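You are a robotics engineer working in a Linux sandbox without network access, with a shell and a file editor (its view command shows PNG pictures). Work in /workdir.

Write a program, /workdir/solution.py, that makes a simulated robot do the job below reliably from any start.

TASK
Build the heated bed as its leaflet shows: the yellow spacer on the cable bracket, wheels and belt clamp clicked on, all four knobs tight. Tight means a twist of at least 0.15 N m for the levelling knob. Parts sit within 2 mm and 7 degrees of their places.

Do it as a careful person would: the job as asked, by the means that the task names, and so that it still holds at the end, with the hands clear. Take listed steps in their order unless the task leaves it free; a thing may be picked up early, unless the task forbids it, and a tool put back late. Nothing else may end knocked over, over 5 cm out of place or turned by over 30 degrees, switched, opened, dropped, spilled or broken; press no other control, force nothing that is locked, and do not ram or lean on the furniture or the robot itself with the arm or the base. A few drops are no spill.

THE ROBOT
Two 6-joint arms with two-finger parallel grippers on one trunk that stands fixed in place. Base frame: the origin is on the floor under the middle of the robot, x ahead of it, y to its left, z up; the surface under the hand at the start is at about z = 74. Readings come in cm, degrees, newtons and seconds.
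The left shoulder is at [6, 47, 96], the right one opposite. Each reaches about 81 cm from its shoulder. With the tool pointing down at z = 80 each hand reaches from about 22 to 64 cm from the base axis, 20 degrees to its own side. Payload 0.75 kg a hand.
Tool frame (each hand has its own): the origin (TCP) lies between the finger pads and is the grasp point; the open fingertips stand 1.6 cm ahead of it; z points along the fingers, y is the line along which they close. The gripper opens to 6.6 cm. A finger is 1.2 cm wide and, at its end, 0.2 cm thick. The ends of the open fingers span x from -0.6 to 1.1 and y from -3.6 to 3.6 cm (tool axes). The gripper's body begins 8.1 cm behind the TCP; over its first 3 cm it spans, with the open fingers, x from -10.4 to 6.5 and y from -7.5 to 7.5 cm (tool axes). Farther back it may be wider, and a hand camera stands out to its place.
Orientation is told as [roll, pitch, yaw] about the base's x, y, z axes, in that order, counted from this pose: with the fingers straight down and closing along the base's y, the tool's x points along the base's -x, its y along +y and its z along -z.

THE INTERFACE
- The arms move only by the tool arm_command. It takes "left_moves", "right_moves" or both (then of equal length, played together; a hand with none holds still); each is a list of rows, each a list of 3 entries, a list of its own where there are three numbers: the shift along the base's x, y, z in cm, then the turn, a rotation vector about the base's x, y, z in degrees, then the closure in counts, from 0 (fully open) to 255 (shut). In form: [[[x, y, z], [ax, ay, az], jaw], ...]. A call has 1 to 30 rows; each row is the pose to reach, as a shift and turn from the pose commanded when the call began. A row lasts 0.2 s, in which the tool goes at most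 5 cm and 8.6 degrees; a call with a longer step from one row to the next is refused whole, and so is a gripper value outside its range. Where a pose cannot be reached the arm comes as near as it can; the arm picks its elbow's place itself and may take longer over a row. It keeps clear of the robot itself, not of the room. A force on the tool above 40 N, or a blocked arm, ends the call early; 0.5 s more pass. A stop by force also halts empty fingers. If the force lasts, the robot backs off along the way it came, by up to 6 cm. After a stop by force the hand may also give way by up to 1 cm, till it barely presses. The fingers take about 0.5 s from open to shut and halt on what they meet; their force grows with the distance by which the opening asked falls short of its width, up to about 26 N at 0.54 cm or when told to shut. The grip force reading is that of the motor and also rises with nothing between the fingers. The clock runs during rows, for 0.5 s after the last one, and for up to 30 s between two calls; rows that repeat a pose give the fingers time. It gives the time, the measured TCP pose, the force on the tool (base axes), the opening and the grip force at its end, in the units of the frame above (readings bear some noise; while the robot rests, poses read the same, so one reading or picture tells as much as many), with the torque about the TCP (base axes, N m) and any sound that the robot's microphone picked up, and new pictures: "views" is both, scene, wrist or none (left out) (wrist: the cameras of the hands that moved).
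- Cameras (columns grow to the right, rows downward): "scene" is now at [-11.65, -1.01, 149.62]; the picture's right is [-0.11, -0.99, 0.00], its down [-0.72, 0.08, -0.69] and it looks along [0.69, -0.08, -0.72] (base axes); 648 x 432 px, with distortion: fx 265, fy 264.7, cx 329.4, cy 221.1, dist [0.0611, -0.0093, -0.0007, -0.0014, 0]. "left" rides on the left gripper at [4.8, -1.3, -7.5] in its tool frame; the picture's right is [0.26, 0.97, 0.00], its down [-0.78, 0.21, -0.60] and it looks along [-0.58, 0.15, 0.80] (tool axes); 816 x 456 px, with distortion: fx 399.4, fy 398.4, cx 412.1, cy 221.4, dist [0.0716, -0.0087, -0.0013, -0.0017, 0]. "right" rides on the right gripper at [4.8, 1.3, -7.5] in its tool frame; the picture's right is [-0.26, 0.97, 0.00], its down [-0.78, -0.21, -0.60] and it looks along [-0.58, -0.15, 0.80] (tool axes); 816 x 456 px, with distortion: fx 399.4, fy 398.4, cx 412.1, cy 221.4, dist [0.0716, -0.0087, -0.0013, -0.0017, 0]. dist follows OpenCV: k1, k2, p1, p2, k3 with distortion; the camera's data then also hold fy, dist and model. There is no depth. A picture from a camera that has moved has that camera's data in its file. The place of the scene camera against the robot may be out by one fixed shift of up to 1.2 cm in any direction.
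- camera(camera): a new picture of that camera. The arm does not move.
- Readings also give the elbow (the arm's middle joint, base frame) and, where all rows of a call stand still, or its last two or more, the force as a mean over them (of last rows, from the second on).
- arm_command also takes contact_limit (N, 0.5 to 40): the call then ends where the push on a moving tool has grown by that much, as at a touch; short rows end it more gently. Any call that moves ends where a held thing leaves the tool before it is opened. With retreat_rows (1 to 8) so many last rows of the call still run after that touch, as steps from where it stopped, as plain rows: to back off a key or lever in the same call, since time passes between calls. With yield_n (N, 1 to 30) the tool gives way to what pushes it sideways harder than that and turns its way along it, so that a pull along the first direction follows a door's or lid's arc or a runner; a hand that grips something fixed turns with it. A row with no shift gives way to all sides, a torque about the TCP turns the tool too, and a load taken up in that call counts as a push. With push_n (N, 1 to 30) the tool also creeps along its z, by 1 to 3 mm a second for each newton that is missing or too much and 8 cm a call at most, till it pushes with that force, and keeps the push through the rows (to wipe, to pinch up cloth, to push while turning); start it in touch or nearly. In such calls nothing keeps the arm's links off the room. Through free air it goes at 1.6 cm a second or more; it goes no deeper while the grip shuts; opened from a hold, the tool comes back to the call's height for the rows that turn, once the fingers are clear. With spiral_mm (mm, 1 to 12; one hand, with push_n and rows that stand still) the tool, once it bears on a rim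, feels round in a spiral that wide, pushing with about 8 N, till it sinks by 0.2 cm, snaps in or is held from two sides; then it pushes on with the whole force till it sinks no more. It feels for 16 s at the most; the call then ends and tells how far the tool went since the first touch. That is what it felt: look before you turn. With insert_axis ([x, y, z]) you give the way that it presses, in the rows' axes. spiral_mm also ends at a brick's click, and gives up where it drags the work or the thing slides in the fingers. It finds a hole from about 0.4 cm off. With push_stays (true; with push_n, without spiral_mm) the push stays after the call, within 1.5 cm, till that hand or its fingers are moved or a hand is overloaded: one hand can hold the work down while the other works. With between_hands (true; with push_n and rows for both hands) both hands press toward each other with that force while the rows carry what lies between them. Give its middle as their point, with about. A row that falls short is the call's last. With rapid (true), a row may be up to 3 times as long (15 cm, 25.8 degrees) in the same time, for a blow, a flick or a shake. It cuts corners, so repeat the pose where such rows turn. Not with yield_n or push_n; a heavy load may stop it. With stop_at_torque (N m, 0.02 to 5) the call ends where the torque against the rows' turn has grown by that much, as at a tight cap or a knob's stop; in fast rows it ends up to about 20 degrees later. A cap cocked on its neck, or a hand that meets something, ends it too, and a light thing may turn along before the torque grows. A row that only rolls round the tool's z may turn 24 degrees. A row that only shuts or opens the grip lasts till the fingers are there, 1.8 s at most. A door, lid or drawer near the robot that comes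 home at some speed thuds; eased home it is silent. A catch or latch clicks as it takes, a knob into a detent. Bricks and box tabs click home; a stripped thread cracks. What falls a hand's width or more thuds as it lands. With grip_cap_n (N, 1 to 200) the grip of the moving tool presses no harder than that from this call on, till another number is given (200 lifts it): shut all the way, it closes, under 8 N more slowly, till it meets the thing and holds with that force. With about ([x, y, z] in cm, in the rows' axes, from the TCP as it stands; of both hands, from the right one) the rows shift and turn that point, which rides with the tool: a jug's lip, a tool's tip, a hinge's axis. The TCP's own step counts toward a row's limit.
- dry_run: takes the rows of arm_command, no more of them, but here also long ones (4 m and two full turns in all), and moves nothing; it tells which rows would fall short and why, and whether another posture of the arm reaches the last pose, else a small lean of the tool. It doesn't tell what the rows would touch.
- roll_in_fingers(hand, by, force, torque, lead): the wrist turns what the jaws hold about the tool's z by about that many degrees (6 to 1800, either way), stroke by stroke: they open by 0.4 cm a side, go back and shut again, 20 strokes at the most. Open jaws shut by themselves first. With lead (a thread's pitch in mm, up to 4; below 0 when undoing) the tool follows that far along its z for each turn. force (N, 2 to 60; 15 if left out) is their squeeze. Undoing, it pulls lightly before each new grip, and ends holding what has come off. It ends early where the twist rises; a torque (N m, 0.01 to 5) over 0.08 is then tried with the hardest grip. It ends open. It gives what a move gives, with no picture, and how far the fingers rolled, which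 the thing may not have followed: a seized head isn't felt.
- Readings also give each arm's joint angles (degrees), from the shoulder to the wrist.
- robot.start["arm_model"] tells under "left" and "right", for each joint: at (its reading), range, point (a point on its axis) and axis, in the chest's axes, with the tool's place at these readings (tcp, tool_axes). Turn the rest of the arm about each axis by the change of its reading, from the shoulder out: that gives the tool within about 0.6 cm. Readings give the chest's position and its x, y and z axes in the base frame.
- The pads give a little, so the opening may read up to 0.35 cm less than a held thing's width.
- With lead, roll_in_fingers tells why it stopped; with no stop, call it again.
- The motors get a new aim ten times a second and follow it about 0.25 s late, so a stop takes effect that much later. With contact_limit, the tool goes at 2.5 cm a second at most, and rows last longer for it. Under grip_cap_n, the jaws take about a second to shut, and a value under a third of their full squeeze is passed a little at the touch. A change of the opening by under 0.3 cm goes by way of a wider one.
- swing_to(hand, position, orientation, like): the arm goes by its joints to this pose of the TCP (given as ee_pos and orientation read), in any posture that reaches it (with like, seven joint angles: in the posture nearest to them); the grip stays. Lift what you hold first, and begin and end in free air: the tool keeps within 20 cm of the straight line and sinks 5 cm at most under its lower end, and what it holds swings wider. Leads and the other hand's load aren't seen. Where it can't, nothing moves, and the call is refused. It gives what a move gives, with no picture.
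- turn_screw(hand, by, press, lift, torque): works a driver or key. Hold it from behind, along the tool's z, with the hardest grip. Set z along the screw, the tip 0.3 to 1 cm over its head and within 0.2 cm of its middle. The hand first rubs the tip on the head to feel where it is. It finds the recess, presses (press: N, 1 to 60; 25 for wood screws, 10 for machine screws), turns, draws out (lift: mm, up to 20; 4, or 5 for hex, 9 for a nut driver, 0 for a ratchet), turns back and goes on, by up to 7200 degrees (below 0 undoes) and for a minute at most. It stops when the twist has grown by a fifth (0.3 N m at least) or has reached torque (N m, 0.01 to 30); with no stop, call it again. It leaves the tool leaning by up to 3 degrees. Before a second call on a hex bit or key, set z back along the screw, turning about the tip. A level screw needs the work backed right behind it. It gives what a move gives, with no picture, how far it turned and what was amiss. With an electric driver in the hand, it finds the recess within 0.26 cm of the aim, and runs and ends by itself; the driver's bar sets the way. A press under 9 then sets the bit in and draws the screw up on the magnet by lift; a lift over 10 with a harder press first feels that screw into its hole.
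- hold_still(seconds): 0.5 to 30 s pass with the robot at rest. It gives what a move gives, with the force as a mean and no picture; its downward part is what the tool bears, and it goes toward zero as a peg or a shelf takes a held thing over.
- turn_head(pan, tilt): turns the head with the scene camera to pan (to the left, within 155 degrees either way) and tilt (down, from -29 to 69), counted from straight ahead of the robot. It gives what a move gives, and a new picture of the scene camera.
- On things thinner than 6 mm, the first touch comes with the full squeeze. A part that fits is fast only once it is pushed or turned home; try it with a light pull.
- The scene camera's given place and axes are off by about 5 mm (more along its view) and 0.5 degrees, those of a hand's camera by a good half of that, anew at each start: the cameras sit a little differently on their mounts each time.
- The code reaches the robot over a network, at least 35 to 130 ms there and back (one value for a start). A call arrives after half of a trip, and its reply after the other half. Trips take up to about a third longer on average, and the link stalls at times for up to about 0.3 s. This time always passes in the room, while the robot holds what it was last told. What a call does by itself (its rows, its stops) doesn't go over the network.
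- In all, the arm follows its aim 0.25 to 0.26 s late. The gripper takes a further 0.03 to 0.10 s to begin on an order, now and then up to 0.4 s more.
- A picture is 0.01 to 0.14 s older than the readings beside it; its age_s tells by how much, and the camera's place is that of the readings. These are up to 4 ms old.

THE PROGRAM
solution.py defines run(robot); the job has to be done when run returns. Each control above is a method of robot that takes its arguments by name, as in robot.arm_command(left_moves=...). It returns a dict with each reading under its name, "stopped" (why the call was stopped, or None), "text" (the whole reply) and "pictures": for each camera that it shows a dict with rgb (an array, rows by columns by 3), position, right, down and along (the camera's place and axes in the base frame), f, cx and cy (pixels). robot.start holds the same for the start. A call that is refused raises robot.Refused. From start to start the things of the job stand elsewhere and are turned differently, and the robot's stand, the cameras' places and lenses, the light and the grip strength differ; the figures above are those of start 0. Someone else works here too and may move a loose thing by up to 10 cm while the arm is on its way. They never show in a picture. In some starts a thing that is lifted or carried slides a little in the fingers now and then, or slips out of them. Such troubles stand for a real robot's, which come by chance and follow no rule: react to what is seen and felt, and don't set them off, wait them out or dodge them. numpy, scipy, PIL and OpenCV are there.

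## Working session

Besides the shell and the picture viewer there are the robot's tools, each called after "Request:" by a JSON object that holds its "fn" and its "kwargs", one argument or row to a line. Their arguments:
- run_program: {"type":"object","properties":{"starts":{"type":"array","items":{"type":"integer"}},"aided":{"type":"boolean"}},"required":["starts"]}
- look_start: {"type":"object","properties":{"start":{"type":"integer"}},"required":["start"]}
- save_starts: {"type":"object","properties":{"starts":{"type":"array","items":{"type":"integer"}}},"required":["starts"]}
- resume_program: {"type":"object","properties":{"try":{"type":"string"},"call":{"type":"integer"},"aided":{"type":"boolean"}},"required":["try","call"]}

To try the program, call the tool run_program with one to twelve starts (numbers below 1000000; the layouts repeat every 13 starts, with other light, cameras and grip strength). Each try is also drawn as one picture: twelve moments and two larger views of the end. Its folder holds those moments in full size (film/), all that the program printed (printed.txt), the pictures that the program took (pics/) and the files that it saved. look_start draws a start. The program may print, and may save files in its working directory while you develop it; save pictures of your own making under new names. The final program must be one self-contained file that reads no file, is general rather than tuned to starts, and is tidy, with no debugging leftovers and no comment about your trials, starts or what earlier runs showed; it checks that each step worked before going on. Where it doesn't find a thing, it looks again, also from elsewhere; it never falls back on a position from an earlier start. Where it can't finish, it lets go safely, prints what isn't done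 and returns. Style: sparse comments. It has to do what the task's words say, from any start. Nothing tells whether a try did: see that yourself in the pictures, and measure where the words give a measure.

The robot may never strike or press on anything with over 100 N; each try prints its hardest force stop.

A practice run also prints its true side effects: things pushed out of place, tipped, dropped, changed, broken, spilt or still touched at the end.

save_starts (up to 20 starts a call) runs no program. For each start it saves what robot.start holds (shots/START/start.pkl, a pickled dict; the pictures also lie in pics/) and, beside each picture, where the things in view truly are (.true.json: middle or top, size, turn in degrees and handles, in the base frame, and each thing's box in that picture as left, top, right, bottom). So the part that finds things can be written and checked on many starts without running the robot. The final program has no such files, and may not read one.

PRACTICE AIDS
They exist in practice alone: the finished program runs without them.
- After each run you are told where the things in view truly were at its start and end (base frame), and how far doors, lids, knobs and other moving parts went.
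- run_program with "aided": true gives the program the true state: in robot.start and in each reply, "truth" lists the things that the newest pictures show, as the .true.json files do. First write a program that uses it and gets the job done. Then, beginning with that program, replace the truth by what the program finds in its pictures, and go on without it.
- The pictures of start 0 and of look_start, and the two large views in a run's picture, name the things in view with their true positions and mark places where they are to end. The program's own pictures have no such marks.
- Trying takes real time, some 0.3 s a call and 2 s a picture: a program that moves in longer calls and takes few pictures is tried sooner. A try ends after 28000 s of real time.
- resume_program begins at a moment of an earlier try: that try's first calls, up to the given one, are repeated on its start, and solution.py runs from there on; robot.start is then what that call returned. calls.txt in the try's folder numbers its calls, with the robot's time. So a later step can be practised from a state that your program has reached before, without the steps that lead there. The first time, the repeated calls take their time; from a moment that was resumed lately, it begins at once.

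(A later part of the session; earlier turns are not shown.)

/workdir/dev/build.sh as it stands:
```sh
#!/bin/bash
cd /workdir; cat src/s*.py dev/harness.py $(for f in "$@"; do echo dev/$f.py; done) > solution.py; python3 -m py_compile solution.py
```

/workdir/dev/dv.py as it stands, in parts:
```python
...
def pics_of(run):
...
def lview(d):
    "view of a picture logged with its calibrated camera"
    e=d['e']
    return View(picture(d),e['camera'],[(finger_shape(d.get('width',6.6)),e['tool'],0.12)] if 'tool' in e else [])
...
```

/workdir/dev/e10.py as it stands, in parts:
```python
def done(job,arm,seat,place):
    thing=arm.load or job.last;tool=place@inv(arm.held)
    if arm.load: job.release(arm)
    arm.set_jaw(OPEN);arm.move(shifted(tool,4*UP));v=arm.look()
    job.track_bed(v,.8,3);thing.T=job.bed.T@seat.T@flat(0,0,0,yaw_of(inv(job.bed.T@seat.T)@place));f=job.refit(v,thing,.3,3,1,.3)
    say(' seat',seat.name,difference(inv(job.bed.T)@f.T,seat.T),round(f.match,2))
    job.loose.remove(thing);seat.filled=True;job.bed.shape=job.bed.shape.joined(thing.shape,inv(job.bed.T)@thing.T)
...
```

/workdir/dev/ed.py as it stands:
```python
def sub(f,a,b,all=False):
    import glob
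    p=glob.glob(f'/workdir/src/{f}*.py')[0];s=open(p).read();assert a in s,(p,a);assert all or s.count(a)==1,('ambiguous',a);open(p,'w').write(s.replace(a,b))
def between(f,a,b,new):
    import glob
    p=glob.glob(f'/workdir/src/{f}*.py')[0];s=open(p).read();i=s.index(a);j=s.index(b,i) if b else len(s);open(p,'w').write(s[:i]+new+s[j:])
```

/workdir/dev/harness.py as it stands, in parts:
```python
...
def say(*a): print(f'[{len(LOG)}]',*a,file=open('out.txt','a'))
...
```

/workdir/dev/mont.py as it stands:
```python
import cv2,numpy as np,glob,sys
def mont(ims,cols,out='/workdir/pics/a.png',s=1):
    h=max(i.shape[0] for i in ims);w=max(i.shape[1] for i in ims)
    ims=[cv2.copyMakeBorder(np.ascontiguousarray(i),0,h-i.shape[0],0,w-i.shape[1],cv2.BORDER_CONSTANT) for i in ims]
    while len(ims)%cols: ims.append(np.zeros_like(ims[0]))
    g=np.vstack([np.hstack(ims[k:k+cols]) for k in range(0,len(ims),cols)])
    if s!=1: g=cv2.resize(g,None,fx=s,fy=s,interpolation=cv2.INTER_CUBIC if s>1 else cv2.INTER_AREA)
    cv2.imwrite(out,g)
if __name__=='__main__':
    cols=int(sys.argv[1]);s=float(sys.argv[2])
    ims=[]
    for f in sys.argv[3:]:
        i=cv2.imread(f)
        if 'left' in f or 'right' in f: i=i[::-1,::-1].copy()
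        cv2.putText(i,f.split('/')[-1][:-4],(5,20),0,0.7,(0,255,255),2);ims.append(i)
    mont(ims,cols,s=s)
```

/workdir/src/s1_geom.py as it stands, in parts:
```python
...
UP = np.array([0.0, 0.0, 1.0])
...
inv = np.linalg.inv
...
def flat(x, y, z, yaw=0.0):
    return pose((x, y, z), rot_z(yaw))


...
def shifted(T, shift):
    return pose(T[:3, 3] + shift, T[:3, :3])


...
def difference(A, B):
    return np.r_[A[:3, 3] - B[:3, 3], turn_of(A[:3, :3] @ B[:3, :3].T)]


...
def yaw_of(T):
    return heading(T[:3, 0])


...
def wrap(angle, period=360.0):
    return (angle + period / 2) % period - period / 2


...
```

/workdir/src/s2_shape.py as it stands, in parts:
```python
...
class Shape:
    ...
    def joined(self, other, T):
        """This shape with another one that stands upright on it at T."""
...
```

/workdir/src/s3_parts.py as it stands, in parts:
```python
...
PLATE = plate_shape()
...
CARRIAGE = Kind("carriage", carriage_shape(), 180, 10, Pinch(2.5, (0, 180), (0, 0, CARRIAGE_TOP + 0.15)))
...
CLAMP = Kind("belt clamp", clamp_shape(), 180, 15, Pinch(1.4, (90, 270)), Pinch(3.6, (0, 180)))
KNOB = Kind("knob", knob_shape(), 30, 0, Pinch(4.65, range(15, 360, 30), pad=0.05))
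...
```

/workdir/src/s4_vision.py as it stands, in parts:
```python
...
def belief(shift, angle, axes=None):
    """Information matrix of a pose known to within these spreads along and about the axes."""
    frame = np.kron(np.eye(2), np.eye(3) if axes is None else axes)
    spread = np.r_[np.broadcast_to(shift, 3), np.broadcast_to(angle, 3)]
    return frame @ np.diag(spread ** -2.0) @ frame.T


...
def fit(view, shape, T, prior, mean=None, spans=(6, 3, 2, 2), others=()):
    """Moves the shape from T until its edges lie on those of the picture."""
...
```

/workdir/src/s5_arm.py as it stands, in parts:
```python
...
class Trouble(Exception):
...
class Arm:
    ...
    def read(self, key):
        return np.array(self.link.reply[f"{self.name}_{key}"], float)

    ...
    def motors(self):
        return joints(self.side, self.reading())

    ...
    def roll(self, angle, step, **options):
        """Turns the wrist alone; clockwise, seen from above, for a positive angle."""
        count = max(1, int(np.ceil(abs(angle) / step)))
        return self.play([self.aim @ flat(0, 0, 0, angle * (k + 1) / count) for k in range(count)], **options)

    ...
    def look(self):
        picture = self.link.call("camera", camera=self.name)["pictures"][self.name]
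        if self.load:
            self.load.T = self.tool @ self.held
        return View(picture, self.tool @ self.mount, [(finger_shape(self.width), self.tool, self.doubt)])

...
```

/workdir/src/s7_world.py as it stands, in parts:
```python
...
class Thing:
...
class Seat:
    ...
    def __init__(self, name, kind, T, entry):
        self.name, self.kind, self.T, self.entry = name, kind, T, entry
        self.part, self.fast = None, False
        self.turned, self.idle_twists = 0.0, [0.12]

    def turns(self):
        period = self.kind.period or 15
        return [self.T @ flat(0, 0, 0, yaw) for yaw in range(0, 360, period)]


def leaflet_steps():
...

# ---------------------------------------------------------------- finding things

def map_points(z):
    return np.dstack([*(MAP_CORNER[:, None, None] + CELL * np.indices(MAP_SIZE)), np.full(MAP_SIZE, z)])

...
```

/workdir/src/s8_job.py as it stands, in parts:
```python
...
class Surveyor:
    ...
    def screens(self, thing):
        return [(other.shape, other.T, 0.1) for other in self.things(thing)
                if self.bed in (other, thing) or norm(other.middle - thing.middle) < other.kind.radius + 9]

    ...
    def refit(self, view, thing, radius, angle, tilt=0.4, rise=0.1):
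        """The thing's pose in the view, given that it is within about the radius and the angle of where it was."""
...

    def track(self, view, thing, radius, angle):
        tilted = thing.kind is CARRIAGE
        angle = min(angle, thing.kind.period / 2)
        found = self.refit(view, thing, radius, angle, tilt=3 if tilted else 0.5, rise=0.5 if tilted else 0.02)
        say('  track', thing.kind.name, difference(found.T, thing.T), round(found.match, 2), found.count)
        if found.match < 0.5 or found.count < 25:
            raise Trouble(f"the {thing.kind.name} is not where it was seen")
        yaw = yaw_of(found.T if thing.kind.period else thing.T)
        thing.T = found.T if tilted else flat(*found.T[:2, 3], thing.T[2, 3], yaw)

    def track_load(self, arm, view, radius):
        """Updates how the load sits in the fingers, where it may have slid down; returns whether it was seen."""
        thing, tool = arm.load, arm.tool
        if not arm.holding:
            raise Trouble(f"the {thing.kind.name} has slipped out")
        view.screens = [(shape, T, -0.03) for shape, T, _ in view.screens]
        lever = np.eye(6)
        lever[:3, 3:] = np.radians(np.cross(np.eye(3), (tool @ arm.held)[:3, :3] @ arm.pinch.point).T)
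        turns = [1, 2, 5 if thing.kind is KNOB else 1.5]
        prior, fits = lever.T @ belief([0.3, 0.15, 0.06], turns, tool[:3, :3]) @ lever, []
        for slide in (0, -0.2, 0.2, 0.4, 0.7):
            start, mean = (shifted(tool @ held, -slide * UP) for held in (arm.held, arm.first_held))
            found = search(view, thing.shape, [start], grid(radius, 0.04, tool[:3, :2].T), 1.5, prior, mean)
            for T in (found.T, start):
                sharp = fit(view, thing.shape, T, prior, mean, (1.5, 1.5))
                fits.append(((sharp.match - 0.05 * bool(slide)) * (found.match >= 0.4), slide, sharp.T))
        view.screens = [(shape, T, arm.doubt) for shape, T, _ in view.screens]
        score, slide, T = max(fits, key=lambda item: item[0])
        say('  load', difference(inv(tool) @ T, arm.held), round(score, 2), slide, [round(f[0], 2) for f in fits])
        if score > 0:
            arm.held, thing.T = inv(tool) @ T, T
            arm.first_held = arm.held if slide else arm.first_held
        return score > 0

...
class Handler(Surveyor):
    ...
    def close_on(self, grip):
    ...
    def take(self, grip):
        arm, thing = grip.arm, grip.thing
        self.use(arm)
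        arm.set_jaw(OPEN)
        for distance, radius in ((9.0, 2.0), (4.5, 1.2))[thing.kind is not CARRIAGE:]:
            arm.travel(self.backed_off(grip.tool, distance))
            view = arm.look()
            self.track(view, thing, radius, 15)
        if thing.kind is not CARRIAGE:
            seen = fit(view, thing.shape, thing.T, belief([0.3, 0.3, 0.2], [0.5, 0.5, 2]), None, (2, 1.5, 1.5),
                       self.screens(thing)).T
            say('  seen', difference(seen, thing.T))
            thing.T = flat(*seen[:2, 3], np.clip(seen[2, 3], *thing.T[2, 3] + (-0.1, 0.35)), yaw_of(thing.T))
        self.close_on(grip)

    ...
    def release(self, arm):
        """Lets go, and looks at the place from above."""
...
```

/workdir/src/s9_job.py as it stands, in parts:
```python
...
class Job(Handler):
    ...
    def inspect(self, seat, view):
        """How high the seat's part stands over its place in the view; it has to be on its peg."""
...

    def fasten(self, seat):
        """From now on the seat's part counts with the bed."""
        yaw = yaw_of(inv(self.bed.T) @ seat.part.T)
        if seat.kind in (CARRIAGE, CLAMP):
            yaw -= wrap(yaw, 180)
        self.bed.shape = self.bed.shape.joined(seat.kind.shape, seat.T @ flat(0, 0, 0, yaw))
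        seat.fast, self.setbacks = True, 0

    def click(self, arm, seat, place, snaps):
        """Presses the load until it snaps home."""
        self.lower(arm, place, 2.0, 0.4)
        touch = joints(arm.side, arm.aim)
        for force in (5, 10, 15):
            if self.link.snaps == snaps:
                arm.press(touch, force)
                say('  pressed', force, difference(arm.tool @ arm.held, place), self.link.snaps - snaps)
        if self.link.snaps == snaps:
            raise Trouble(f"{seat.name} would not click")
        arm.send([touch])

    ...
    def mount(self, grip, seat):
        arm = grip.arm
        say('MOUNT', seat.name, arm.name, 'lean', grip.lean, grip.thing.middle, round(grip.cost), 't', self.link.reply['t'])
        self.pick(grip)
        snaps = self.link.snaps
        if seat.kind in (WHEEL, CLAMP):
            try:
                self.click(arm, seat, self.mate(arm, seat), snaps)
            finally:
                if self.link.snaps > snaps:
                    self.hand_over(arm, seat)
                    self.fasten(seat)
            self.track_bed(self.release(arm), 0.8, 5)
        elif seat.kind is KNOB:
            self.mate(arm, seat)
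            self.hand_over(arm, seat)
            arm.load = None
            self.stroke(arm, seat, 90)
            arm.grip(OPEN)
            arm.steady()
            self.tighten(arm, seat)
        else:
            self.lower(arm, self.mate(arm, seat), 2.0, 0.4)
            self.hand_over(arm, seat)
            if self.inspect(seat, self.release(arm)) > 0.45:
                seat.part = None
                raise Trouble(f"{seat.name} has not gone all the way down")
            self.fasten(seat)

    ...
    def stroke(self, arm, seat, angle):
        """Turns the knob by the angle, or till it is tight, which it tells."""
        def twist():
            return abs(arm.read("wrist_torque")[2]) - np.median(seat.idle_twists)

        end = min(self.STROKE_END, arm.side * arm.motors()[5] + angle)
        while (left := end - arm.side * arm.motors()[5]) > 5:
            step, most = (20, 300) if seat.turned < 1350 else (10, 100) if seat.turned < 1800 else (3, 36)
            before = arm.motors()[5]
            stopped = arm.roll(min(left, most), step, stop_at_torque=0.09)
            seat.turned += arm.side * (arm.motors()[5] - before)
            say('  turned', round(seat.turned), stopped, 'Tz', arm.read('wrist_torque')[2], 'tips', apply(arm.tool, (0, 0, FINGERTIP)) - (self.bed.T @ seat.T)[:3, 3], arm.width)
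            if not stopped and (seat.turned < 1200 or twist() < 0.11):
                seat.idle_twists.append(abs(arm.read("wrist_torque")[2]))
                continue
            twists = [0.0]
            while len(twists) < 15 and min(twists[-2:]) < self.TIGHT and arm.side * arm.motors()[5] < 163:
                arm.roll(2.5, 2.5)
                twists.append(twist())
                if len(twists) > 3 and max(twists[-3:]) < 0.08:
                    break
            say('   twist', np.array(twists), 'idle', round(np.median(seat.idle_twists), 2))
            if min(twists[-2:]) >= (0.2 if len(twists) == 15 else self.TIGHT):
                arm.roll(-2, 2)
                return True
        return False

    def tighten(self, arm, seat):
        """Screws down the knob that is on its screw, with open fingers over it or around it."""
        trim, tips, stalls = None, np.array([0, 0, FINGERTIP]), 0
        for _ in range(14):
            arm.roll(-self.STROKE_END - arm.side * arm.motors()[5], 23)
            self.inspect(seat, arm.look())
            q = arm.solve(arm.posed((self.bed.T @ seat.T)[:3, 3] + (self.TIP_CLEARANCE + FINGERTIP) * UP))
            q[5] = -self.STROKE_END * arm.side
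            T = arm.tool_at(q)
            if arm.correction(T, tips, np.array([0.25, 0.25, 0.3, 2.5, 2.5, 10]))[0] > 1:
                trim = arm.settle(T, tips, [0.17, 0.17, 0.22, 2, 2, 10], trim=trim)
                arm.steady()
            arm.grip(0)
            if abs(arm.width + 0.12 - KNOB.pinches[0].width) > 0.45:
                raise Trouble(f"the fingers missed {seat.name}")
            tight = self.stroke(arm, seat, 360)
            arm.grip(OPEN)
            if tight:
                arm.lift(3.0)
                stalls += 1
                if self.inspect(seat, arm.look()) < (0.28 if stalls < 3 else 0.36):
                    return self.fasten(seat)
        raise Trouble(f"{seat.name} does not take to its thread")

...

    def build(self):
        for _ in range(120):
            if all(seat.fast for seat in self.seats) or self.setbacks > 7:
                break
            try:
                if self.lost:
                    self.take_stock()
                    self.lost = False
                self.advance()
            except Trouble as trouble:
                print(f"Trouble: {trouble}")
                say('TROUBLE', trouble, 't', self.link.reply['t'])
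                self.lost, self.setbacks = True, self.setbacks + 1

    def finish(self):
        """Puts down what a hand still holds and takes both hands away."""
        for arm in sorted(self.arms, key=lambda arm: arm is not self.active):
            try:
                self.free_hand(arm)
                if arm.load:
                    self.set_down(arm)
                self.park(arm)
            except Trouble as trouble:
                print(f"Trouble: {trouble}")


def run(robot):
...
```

```bash
cd /workdir/dev && awk '/MOUNT the carriage/{p=1} p{print} /TROUBLE/{if(p) exit}' ../runs/025_start22/out.txt | cut -c1-150; grep -B8 -A8 "^\[125\]   load" ../runs/026_start27/out.txt | cut -c1-130;  grep -B7 -A7 "^\[135\]   load" ../runs/026_start29/out.txt | cut -c1-130
```

```text
[292] MOUNT the carriage left lean 0 [39.69 24.04 76.27] 6 t 467.0
[295]   track carriage [-0.02  0.    0.02 -0.16  0.16  0.03] 0.81 223
[297]   track carriage [ 0.01  0.02  0.01 -0.02  0.02  0.02] 0.78 201
[298]    land [-0.16  0.01 -0.01  0.22  0.44  0.27] 0.8 [ 0.   -0.   -0.06  0.   -0.24  0.  ]
[299]   gripped 2.55 tips [-0.08 -0.03 -0.02]
[302]   load [-0.03  0.01 -0.02 -0.29 -0.73 -0.76] 0.68 104
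[304]   bed [ 0.05 -0.01 -0.01 -0.07 -0.09  0.01] 0.82 310
[306]    land [ 0.03 -0.12  0.11  0.09 -0.13  0.13] 1.9 [ 0.    0.04  0.15 -0.11  0.09  0.  ]
[307]    land [-0.11 -0.04  0.01  0.09 -0.13  0.14] 1.7 [ 0.    0.02 -0.03 -0.3  -0.04  0.  ]
[308]    land [-0.1   0.04 -0.17  0.37  0.    0.14] 1.8 [ 0.   -0.13 -0.07 -0.18 -0.03  0.  ]
[309]    land [ 0.09 -0.12 -0.01  0.22 -0.42  0.03] 2.1 [ 0.   -0.1   0.2   0.    0.22  0.  ]
[310]    land [-0.11  0.19 -0.44  0.69 -0.16  0.03] 3.8 [ 0.   -0.34 -0.2   0.   -0.02  0.  ]
[311]   peck 0 [ 0.03 -0.08  1.45  0.13 -0.53  0.03] [0.3 1.7 6.6] BLOCKED
[313]   load [-0.02  0.02 -0.01  1.37 -0.13 -0.32] 0.76 104
[313]   bed [-0.29  0.31 -0.04  0.02 -0.24  0.64] 0.88 79
[313]    land [ 0.13 -0.26 -0.24  0.42  1.46 -0.36] 4.5 [ 0.04 -0.47  0.5  -0.18  0.48  0.42]
[314]    land [ 0.16 -0.    0.22  0.72  1.5  -0.26] 2.8 [ 0.17  0.1   0.23 -0.09 -0.15  0.43]
[315]    land [ 0.03 -0.11  0.01  0.72  1.41  0.24] 2.0 [ 0.   -0.12  0.28 -0.1   0.03 -0.21]
[316]    land [ 0.1  -0.13  0.04  0.65  1.2  -0.07] 2.4 [ 0.   -0.11  0.31  0.04  0.1   0.  ]
[317]    land [-0.1   0.01 -0.16  0.9   1.63  0.05] 1.8 [ 0.   -0.2   0.09 -0.2  -0.11  0.  ]
[318]   peck 1 [-0.03 -0.12  1.52  0.63  1.4   0.04] [-1.6  1.8  7.9] BLOCKED
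[320]   load [-0.01  0.01  0.   -0.34 -0.87 -0.22] 0.78 104
[320]   bed [-0.48  0.53 -0.03  0.1  -0.15  0.3 ] 0.89 72
[320]    land [ 0.34 -0.52 -0.13 -0.04  1.17 -0.04] 8.9 [ 0.1  -0.53  0.88 -0.25  0.89  0.19]
[321]    land [ 0.23 -0.13  0.18  0.93  1.4   0.07] 3.9 [ 0.18 -0.04  0.45 -0.14  0.06  0.13]
[322]    land [-0.1  -0.07 -0.06  1.32  1.55 -0.22] 2.0 [-0.06 -0.17  0.2  -0.15 -0.11  0.19]
[323]    land [ 0.04  0.06 -0.25  1.23  1.44 -0.02] 1.8 [ 0.1  -0.34  0.16 -0.11 -0.01  0.15]
[324]    land [-0.02 -0.07  0.22  1.15  1.33 -0.03] 1.6 [ 0.    0.11  0.21 -0.15 -0.24  0.07]
[325]   peck 2 [-0.03 -0.07  1.53  0.96  1.21  0.07] [ 1.7 -1.3  6. ] BLOCKED
[327]   load [ 0.1   0.18  0.12  1.59  0.32 -0.2 ] 0.38 98
[327]   bed [-0.33  0.46 -0.03  0.13 -0.08  0.23] 0.9 74
[327]    land [ 0.28 -0.51  0.25  1.11  1.27 -0.16] 8.4 [ 0.   -0.18  0.9  -0.1   0.46  0.17]
[328]    land [ 0.22 -0.15  0.03  1.98  1.59 -0.04] 4.0 [ 0.12 -0.25  0.57 -0.01  0.08  0.15]
[329] STOPPED arm_command stopped in row 4 (left hand): the held thing left the tool; the commanded pose is now the measured one
[329] TROUBLE the left arm stopped: stopped in row 4 (left hand): the held thing left the tool; the commanded pose is now the measured one t 552.0
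[115]   track yellow spacer [-0.   -0.03  0.04  0.52 -0.39  0.  ] 0.91 54
[115] MOUNT the yellow spacer left lean 5 [40.56  5.95 75.05] 11 t 251.6
[118]   track yellow spacer [ 0.07 -0.04  0.05  0.11 -1.41  0.  ] 0.62 54
[118]   seen [-0.14  0.07  0.36 -0.48 -0.59  0.01]
[119]    land [ 0.03  0.02 -0.16  0.11  0.37  0.26] 1.1 [ 0.   -0.21  0.09  0.    0.03  0.  ]
[120]    land [-0.    0.04 -0.17  0.11  0.37  0.25] 1.1 [ 0.   -0.19  0.04  0.    0.02  0.  ]
[121]    land [-0.02 -0.08  0.07 -0.25  0.29  0.33] 0.7 [ 0.    0.05  0.05  0.   -0.01  0.  ]
[122]   gripped 1.4 tips [ 0.06 -0.23  0.11]
[125]   load [-0.26 -0.01  0.4  -1.26  2.38  0.33] 0.61 0.4 [0.59, 0.23, 0.4, 0.34, 0.55, 0.15, 0.61, 0.1, 0.57, 0.11]
[125]   bed [-0.04  0.05  0.01 -0.09  0.04 -0.03] 0.71 246
[126]    land [-0.31 -0.36 -0.11 -0.17  0.24 -0.18] 6.8 [ 0.   -0.16  0.04 -1.33  0.07  0.  ]
[127]    land [ 0.01 -0.08  0.02  0.37 -0.61 -0.26] 1.2 [ 0.   -0.02  0.05 -0.14  0.08  0.  ]
[128]    land [ 0.07 -0.07 -0.16  0.73 -0.41 -0.2 ] 1.7 [ 0.   -0.26  0.18  0.    0.2   0.  ]
[129]    land [ 0.09 -0.04  0.13  0.66 -0.48 -0.19] 1.6 [0.   0.08 0.08 0.   0.06 0.  ]
[130]    land [-0.18  0.11 -0.26  0.88 -0.12 -0.33] 3.3 [ 0.   -0.17 -0.14  0.   -0.19  0.  ]
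[131]   load [ 0.04 -0.02  0.07  0.13 -2.9   0.02] 0.59 0 [0.59, 0.49, 0.55, 0.13, 0.54, 0.54, 0.54, 0.54, 0.48, 0.14]
[131]   bed [ 0.    0.02  0.01 -0.16  0.02 -0.  ] 0.66 180
[128]    land [-0.11  0.12 -0.31  1.18 -0.3  -0.22] 2.8 [ 0.   -0.25 -0.15  0.   -0.03  0.  ]
[129]   load [-0.01 -0.   -0.   -0.04 -0.57  0.15] 0.58 0 [0.58, 0.57, 0.47, 0.47, 0.53, 0.3, 0.54, 0.27, 0.41, 0.17]
[129]   bed [-0.12  0.02  0.04 -0.25  0.37  0.04] 0.75 255
[129]    land [ 0.    0.09 -0.2   1.41 -0.   -0.42] 1.8 [ 0.   -0.21 -0.    0.18  0.01  0.  ]
[130]    land [ 0.02  0.06  0.05  1.22 -0.1  -0.23] 1.1 [ 0.    0.04  0.01  0.15 -0.13  0.  ]
[131]    land [ 0.01  0.03  0.02  1.12 -0.1  -0.23] 0.7 [ 0.   -0.    0.03  0.   -0.08  0.  ]
[132]   peck 1 [ 0.04  0.02  3.11  0.92 -0.3  -0.31] [-1.2  2.7  2.9] BLOCKED
[135]   load [ 0.04  0.    0.41  0.37  3.7  -0.04] 0.57 0.4 [0.53, 0.27, 0.0, 0.0, 0.56, 0.39, 0.57, 0.57, 0.55, 0.28]
[135]   bed [ 0.1  -0.09  0.05 -0.13  0.29 -0.35] 0.73 274
[135]    land [ 0.05  0.05  0.04  0.99 -3.99  0.41] 2.0 [-0.25  0.13 -0.18  0.89  0.13 -0.64]
[136]    land [ 0.19  0.14  0.07  0.65 -3.38  0.18] 3.6 [-0.08  0.14 -0.11  0.82  0.15 -0.3 ]
[137]    land [-0.13  0.06 -0.28  0.44 -2.78 -0.11] 2.7 [-0.28 -0.13 -0.31  0.61  0.14 -0.21]
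[138]    land [ 0.03  0.06 -0.14 -0.16 -2.57  0.17] 1.6 [-0.09 -0.03 -0.19  0.44  0.22 -0.26]
[139]    land [-0.05  0.06 -0.26 -0.16 -2.37  0.17] 1.9 [-0.12 -0.14 -0.24  0.38  0.22 -0.28]
[140]   peck 2 [-0.    0.03  2.89 -0.35 -2.78  0.2 ] [ 0.2 -0.6  2.7] IN
```

```bash
cd /workdir/dev && cat > edit3.py <<'EOF'
from ed import *
between('s8',"    def track(self, view, thing, radius, angle):","    def track_load(",'''    def track(self, view, thing, radius, angle):
        """Updates where a loose thing lies. Returns how much higher it seems, which is the arm's own error."""
        level, angle = thing.T[2, 3], min(angle, thing.kind.period / 2)
        if thing.kind is CARRIAGE:
            found = self.refit(view, thing, radius, angle, tilt=3, rise=0.5)
        else:
            T = self.refit(view, thing, radius, angle, tilt=0.5, rise=0.02).T
            found = fit(view, thing.shape, T, belief([0.3, 0.3, 0.2], [0.5, 0.5, 2]), None, (2, 1.5, 1.5),
                        self.screens(thing))
        say('  track', thing.kind.name, difference(found.T, thing.T), round(found.match, 2), found.count)
        if found.match < 0.5 or found.count < 25:
            raise Trouble(f"the {thing.kind.name} is not where it was seen")
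        yaw = yaw_of(found.T if thing.kind.period else thing.T)
        thing.T = found.T if thing.kind is CARRIAGE else flat(*found.T[:2, 3], level, yaw)
        return found.T[2, 3] - thing.T[2, 3]

''')
between('s8',"            view = arm.look()\n            self.track(view, thing, radius, 15)","        self.close_on(grip)",'''            higher = self.track(arm.look(), thing, radius, 15)
        thing.T = shifted(thing.T, np.clip(higher, -0.12, 0.35) * UP)
''')
sub('s9',"if self.inspect(seat, self.release(arm)) > 0.45:","if self.inspect(seat, self.release(arm)) > (0.3 if seat.kind.period else 0.65):")
between('s9',"    def fasten(self, seat):","    def click(",'''    def fasten(self, seat):
        """From now on the seat's part counts with the bed."""
        yaw = yaw_of(inv(self.bed.T) @ seat.part.T)
        if seat.kind in (CARRIAGE, CLAMP):
            yaw -= wrap(yaw, 180)
        seat.fast, seat.yaw, self.setbacks = True, yaw, 0
        self.bed.shape = assembly(self.seats)

''')
sub('s7','''        self.part, self.fast = None, False
''','''        self.part, self.fast, self.yaw = None, False, 0.0
''')
sub('s7','''

# ---------------------------------------------------------------- finding things
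''','''

def assembly(seats):
    shape = PLATE
    for seat in seats:
        if seat.fast:
            shape = shape.joined(seat.kind.shape, seat.T @ flat(0, 0, 0, seat.yaw))
    return shape


# ---------------------------------------------------------------- finding things
''')
between('s9',"            twists = [0.0]\n","    def tighten(",'''            if self.nip_up(arm, seat):
                return True
        return False

    def nip_up(self, arm, seat):
        """Turns on in small steps while the knob resists; returns whether it has taken the full twist."""
        twists = [0.0]
        while arm.side * arm.motors()[5] < 163 and (len(twists) < 4 or max(twists[-3:]) > 0.08):
            arm.roll(2.5, 2.5)
            twists.append(seat.twist(arm))
            if min(twists[-2:]) >= (self.TIGHT if len(twists) < 22 else 0.21):
                say('   twist', np.array(twists), 'idle', round(np.median(seat.idle_twists), 2))
                arm.roll(-2, 2)
                return True
        say('   twist', np.array(twists), 'idle', round(np.median(seat.idle_twists), 2), 'not yet')
        return False

''')
sub('s9','''        def twist():
            return abs(arm.read("wrist_torque")[2]) - np.median(seat.idle_twists)

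''','')
sub('s9','''            if not stopped and (seat.turned < 1200 or twist() < 0.11):
                seat.idle_twists.append(abs(arm.read("wrist_torque")[2]))
                continue
            if self.nip_up(arm, seat):
''','''            if not stopped and (seat.turned < 1200 or seat.twist(arm) < 0.11):
                seat.idle_twists.append(abs(arm.read("wrist_torque")[2]))
            elif self.nip_up(arm, seat):
''')
sub('s7','''    def turns(self):
''','''    def twist(self, arm):
        """The torque on the part, beyond what the wrist needed while the part ran freely."""
        return abs(arm.read("wrist_torque")[2]) - np.median(self.idle_twists)

    def turns(self):
''')
sub('s9',"< (0.28 if stalls < 3 else 0.36):","< (0.38 if seat.turned > 1500 or stalls > 2 else 0.28):")
sub('s9','''    def build(self):
        for _ in range(120):
            if all(seat.fast for seat in self.seats) or self.setbacks > 7:
                break
''','''    def work(self):
        """Goes on until every seat is done or nothing helps any more; returns whether they are done."""
        for _ in range(120):
            if all(seat.fast for seat in self.seats):
                return True
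            if self.setbacks > 7:
                break
''')
sub('s9','''                self.lost, self.setbacks = True, self.setbacks + 1

''','''                self.lost, self.setbacks = True, self.setbacks + 1
        return False

    def build(self):
        """Tightening one knob may ease the others, so at the end each is tried once more."""
        for seat in self.steps[-1]:
            if not self.work():
                return
            say('AGAIN', seat.name)
            seat.fast, seat.part.T = False, self.bed.T @ seat.T @ flat(0, 0, 0, seat.yaw)
            self.bed.shape = assembly(self.seats)
        self.work()

''')
EOF
python3 edit3.py && python3 -c "from dv import *" && cat ../src/s2_shape.py | sed -n 20,122p
```

```text
def rounded(before, centre, radius, after):
    """The outline from one corner round a disc, anticlockwise, to another corner."""
    first, last = (heading(p - centre) + sign * np.degrees(np.arccos(radius / norm(p - centre)))
                   for p, sign in ((np.array(before), 1), (np.array(after), -1)))
    return np.vstack([before, circle(centre, radius, 9, first, (last - first) % 360), after])


class Shape:
    """Edge samples that a camera can match, and convex solids that hide them.

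    A sample holds: point (3), tangent (3), lighter side (1 left of the tangent seen from
    above, -1 right, 0 unknown), and whether it is fine detail. A colour is a hue and a saturation.
    """

    def __init__(self, colour=None):
        self.colour = colour
        self.samples = np.zeros((0, 8))
        self.rods, self.rim = [], np.zeros((0, 8))
        self.corners, self.solids = [], []

    def solid(self, corners):
        self.corners.append(np.asarray(corners, float))
        self.solids.append(hull_planes(corners))

    def add(self, points, tangents, light=0, fine=False):
        rows = np.zeros((len(points), 8))
        rows[:, :3], rows[:, 3:6], rows[:, 6], rows[:, 7] = points, tangents, light, fine
        self.samples = np.vstack([self.samples, rows])

    def line(self, a, b, count, **kind):
        a, b = np.asarray(a, float), np.asarray(b, float)
        self.add(a + np.outer((np.arange(count) + 0.5) / count, b - a), unit(b - a), **kind)

    def loop(self, corners, z, count, closed=True, **kind):
        corners = np.c_[corners, np.full(len(corners), z)]
        for k in range(len(corners) - (not closed)):
            self.line(corners[k], corners[(k + 1) % len(corners)], count, **kind)

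    def ring(self, centre, radius, z, count, start=0.0, sweep=360.0, **kind):
        rim = circle(centre, radius, count, start, sweep)
        out = unit(rim - centre)
        self.add(np.c_[rim, np.full(count, z)], np.c_[-out[:, 1], out[:, 0], np.zeros(count)], **kind)

    def block(self, corners, z0, z1):
        self.solid([(x, y, z) for x, y in corners for z in (z0, z1)])

    def box(self, corners, z0, z1, count, **kind):
        self.block(corners, z0, z1)
        self.loop(corners, z0, count, **kind)
        self.loop(corners, z1, count, **kind)
        for x, y in corners:
            self.line((x, y, z0), (x, y, z1), max(2, count // 2), **kind)

    def rod(self, centre, radius, z0, z1, count, fine=False):
        self.block(circle(centre, radius, 20), z0, z1)
        self.rods.append((centre[0], centre[1], radius, z0, z1, count, fine))

    def slab(self, corners, top, count):
        """A dark slab, of whose sides only the outline shows: the top edge, or the foot where the side is seen."""
        edges = Shape()
        edges.loop(corners, top, count, light=-1)
        self.block(corners, 0, top)
        self.rim = edges.samples

    def joined(self, other, T):
        """This shape with another one that stands upright on it at T."""
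        both = Shape()
        rows = other.samples.copy()
        rows[:, :3], rows[:, 3:6] = apply(T, rows[:, :3]), rows[:, 3:6] @ T[:3, :3].T
        both.samples, both.rim = np.vstack([self.samples, rows]), self.rim
        both.rods = self.rods + [(*apply(T, (x, y, 0))[:2], radius, z0 + T[2, 3], z1 + T[2, 3], count, fine)
                                 for x, y, radius, z0, z1, count, fine in other.rods]
        both.corners = self.corners + [apply(T, corners) for corners in other.corners]
        both.solids = self.solids + [planes @ inv(T) for planes in other.solids]
        return both

    def seen_from(self, eye):
        """All samples, with the outlines that the slab and the rods have from the eye."""
        rim = self.rim.copy()
        rim[:, 2] *= np.cross(rim[:, 3:6], eye - rim[:, :3])[:, 2] > 0
        rows = [rim, self.samples]
        for x, y, radius, z0, z1, count, fine in self.rods:
            away = np.array([eye[0] - x, eye[1] - y])
            half = np.degrees(np.arccos(min(1.0, radius / max(norm(away), 1e-6))))
            for px, py in circle((x, y), radius, 2, heading(away) - half, 2 * half):
                row = np.tile([px, py, 0, 0, 0, 1, 0, fine], (count, 1))
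                row[:, 2] = z0 + (z1 - z0) * (np.arange(count) + 0.5) / count
                rows.append(row)
        return np.vstack(rows)


def hidden(eye, points, solids, margin):
    """Which points have one of the solids, grown by the margin, between them and the eye."""
    rays = points - eye
    covered = np.zeros(len(points), bool)
    for planes in solids:
        rate = rays @ planes[:, :3].T
        gap = margin - planes[:, :3] @ eye - planes[:, 3]
        along = gap / np.where(np.abs(rate) < 1e-9, 1e-9, rate)
        enter = np.where(rate <= -1e-9, along, 0.0).max(axis=1)
        leave = np.where(rate > -1e-9, along, 1.0).min(axis=1)
        covered |= (enter < leave) & (enter < 1)
    return covered
```

```bash
cd /workdir && dev/build.sh w && cd dev && python3 - <<'EOF'
# offline check of the changed track() on the failed picture
from dv import *
import dv
dv.say=print
P={d['i']+1:d for d in pics_of('026_start29')};d=P[559];v=lview(d)
class S(Surveyor):
    def __init__(s): pass
    def screens(s,t): return []
t=Thing(KNOB,flat(29.32,.57,74.3,yaw_of(d['e']['fits'][-1][0])));print(S().track(v,t,1.2,15),t.T[:3,3])
st=leaflet_steps();seats=[s for x in st for s in x]
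for s in seats: s.fast=True
t0=time.time();print(len(assembly(seats).samples),time.time()-t0)
EOF
```

```text
  track knob [-0.068 -0.211  0.372  0.094 -0.506 -0.594] 0.79 142
0.37206186931780394 [29.252  0.359 74.3  ]
2978 0.0014917850494384766
```

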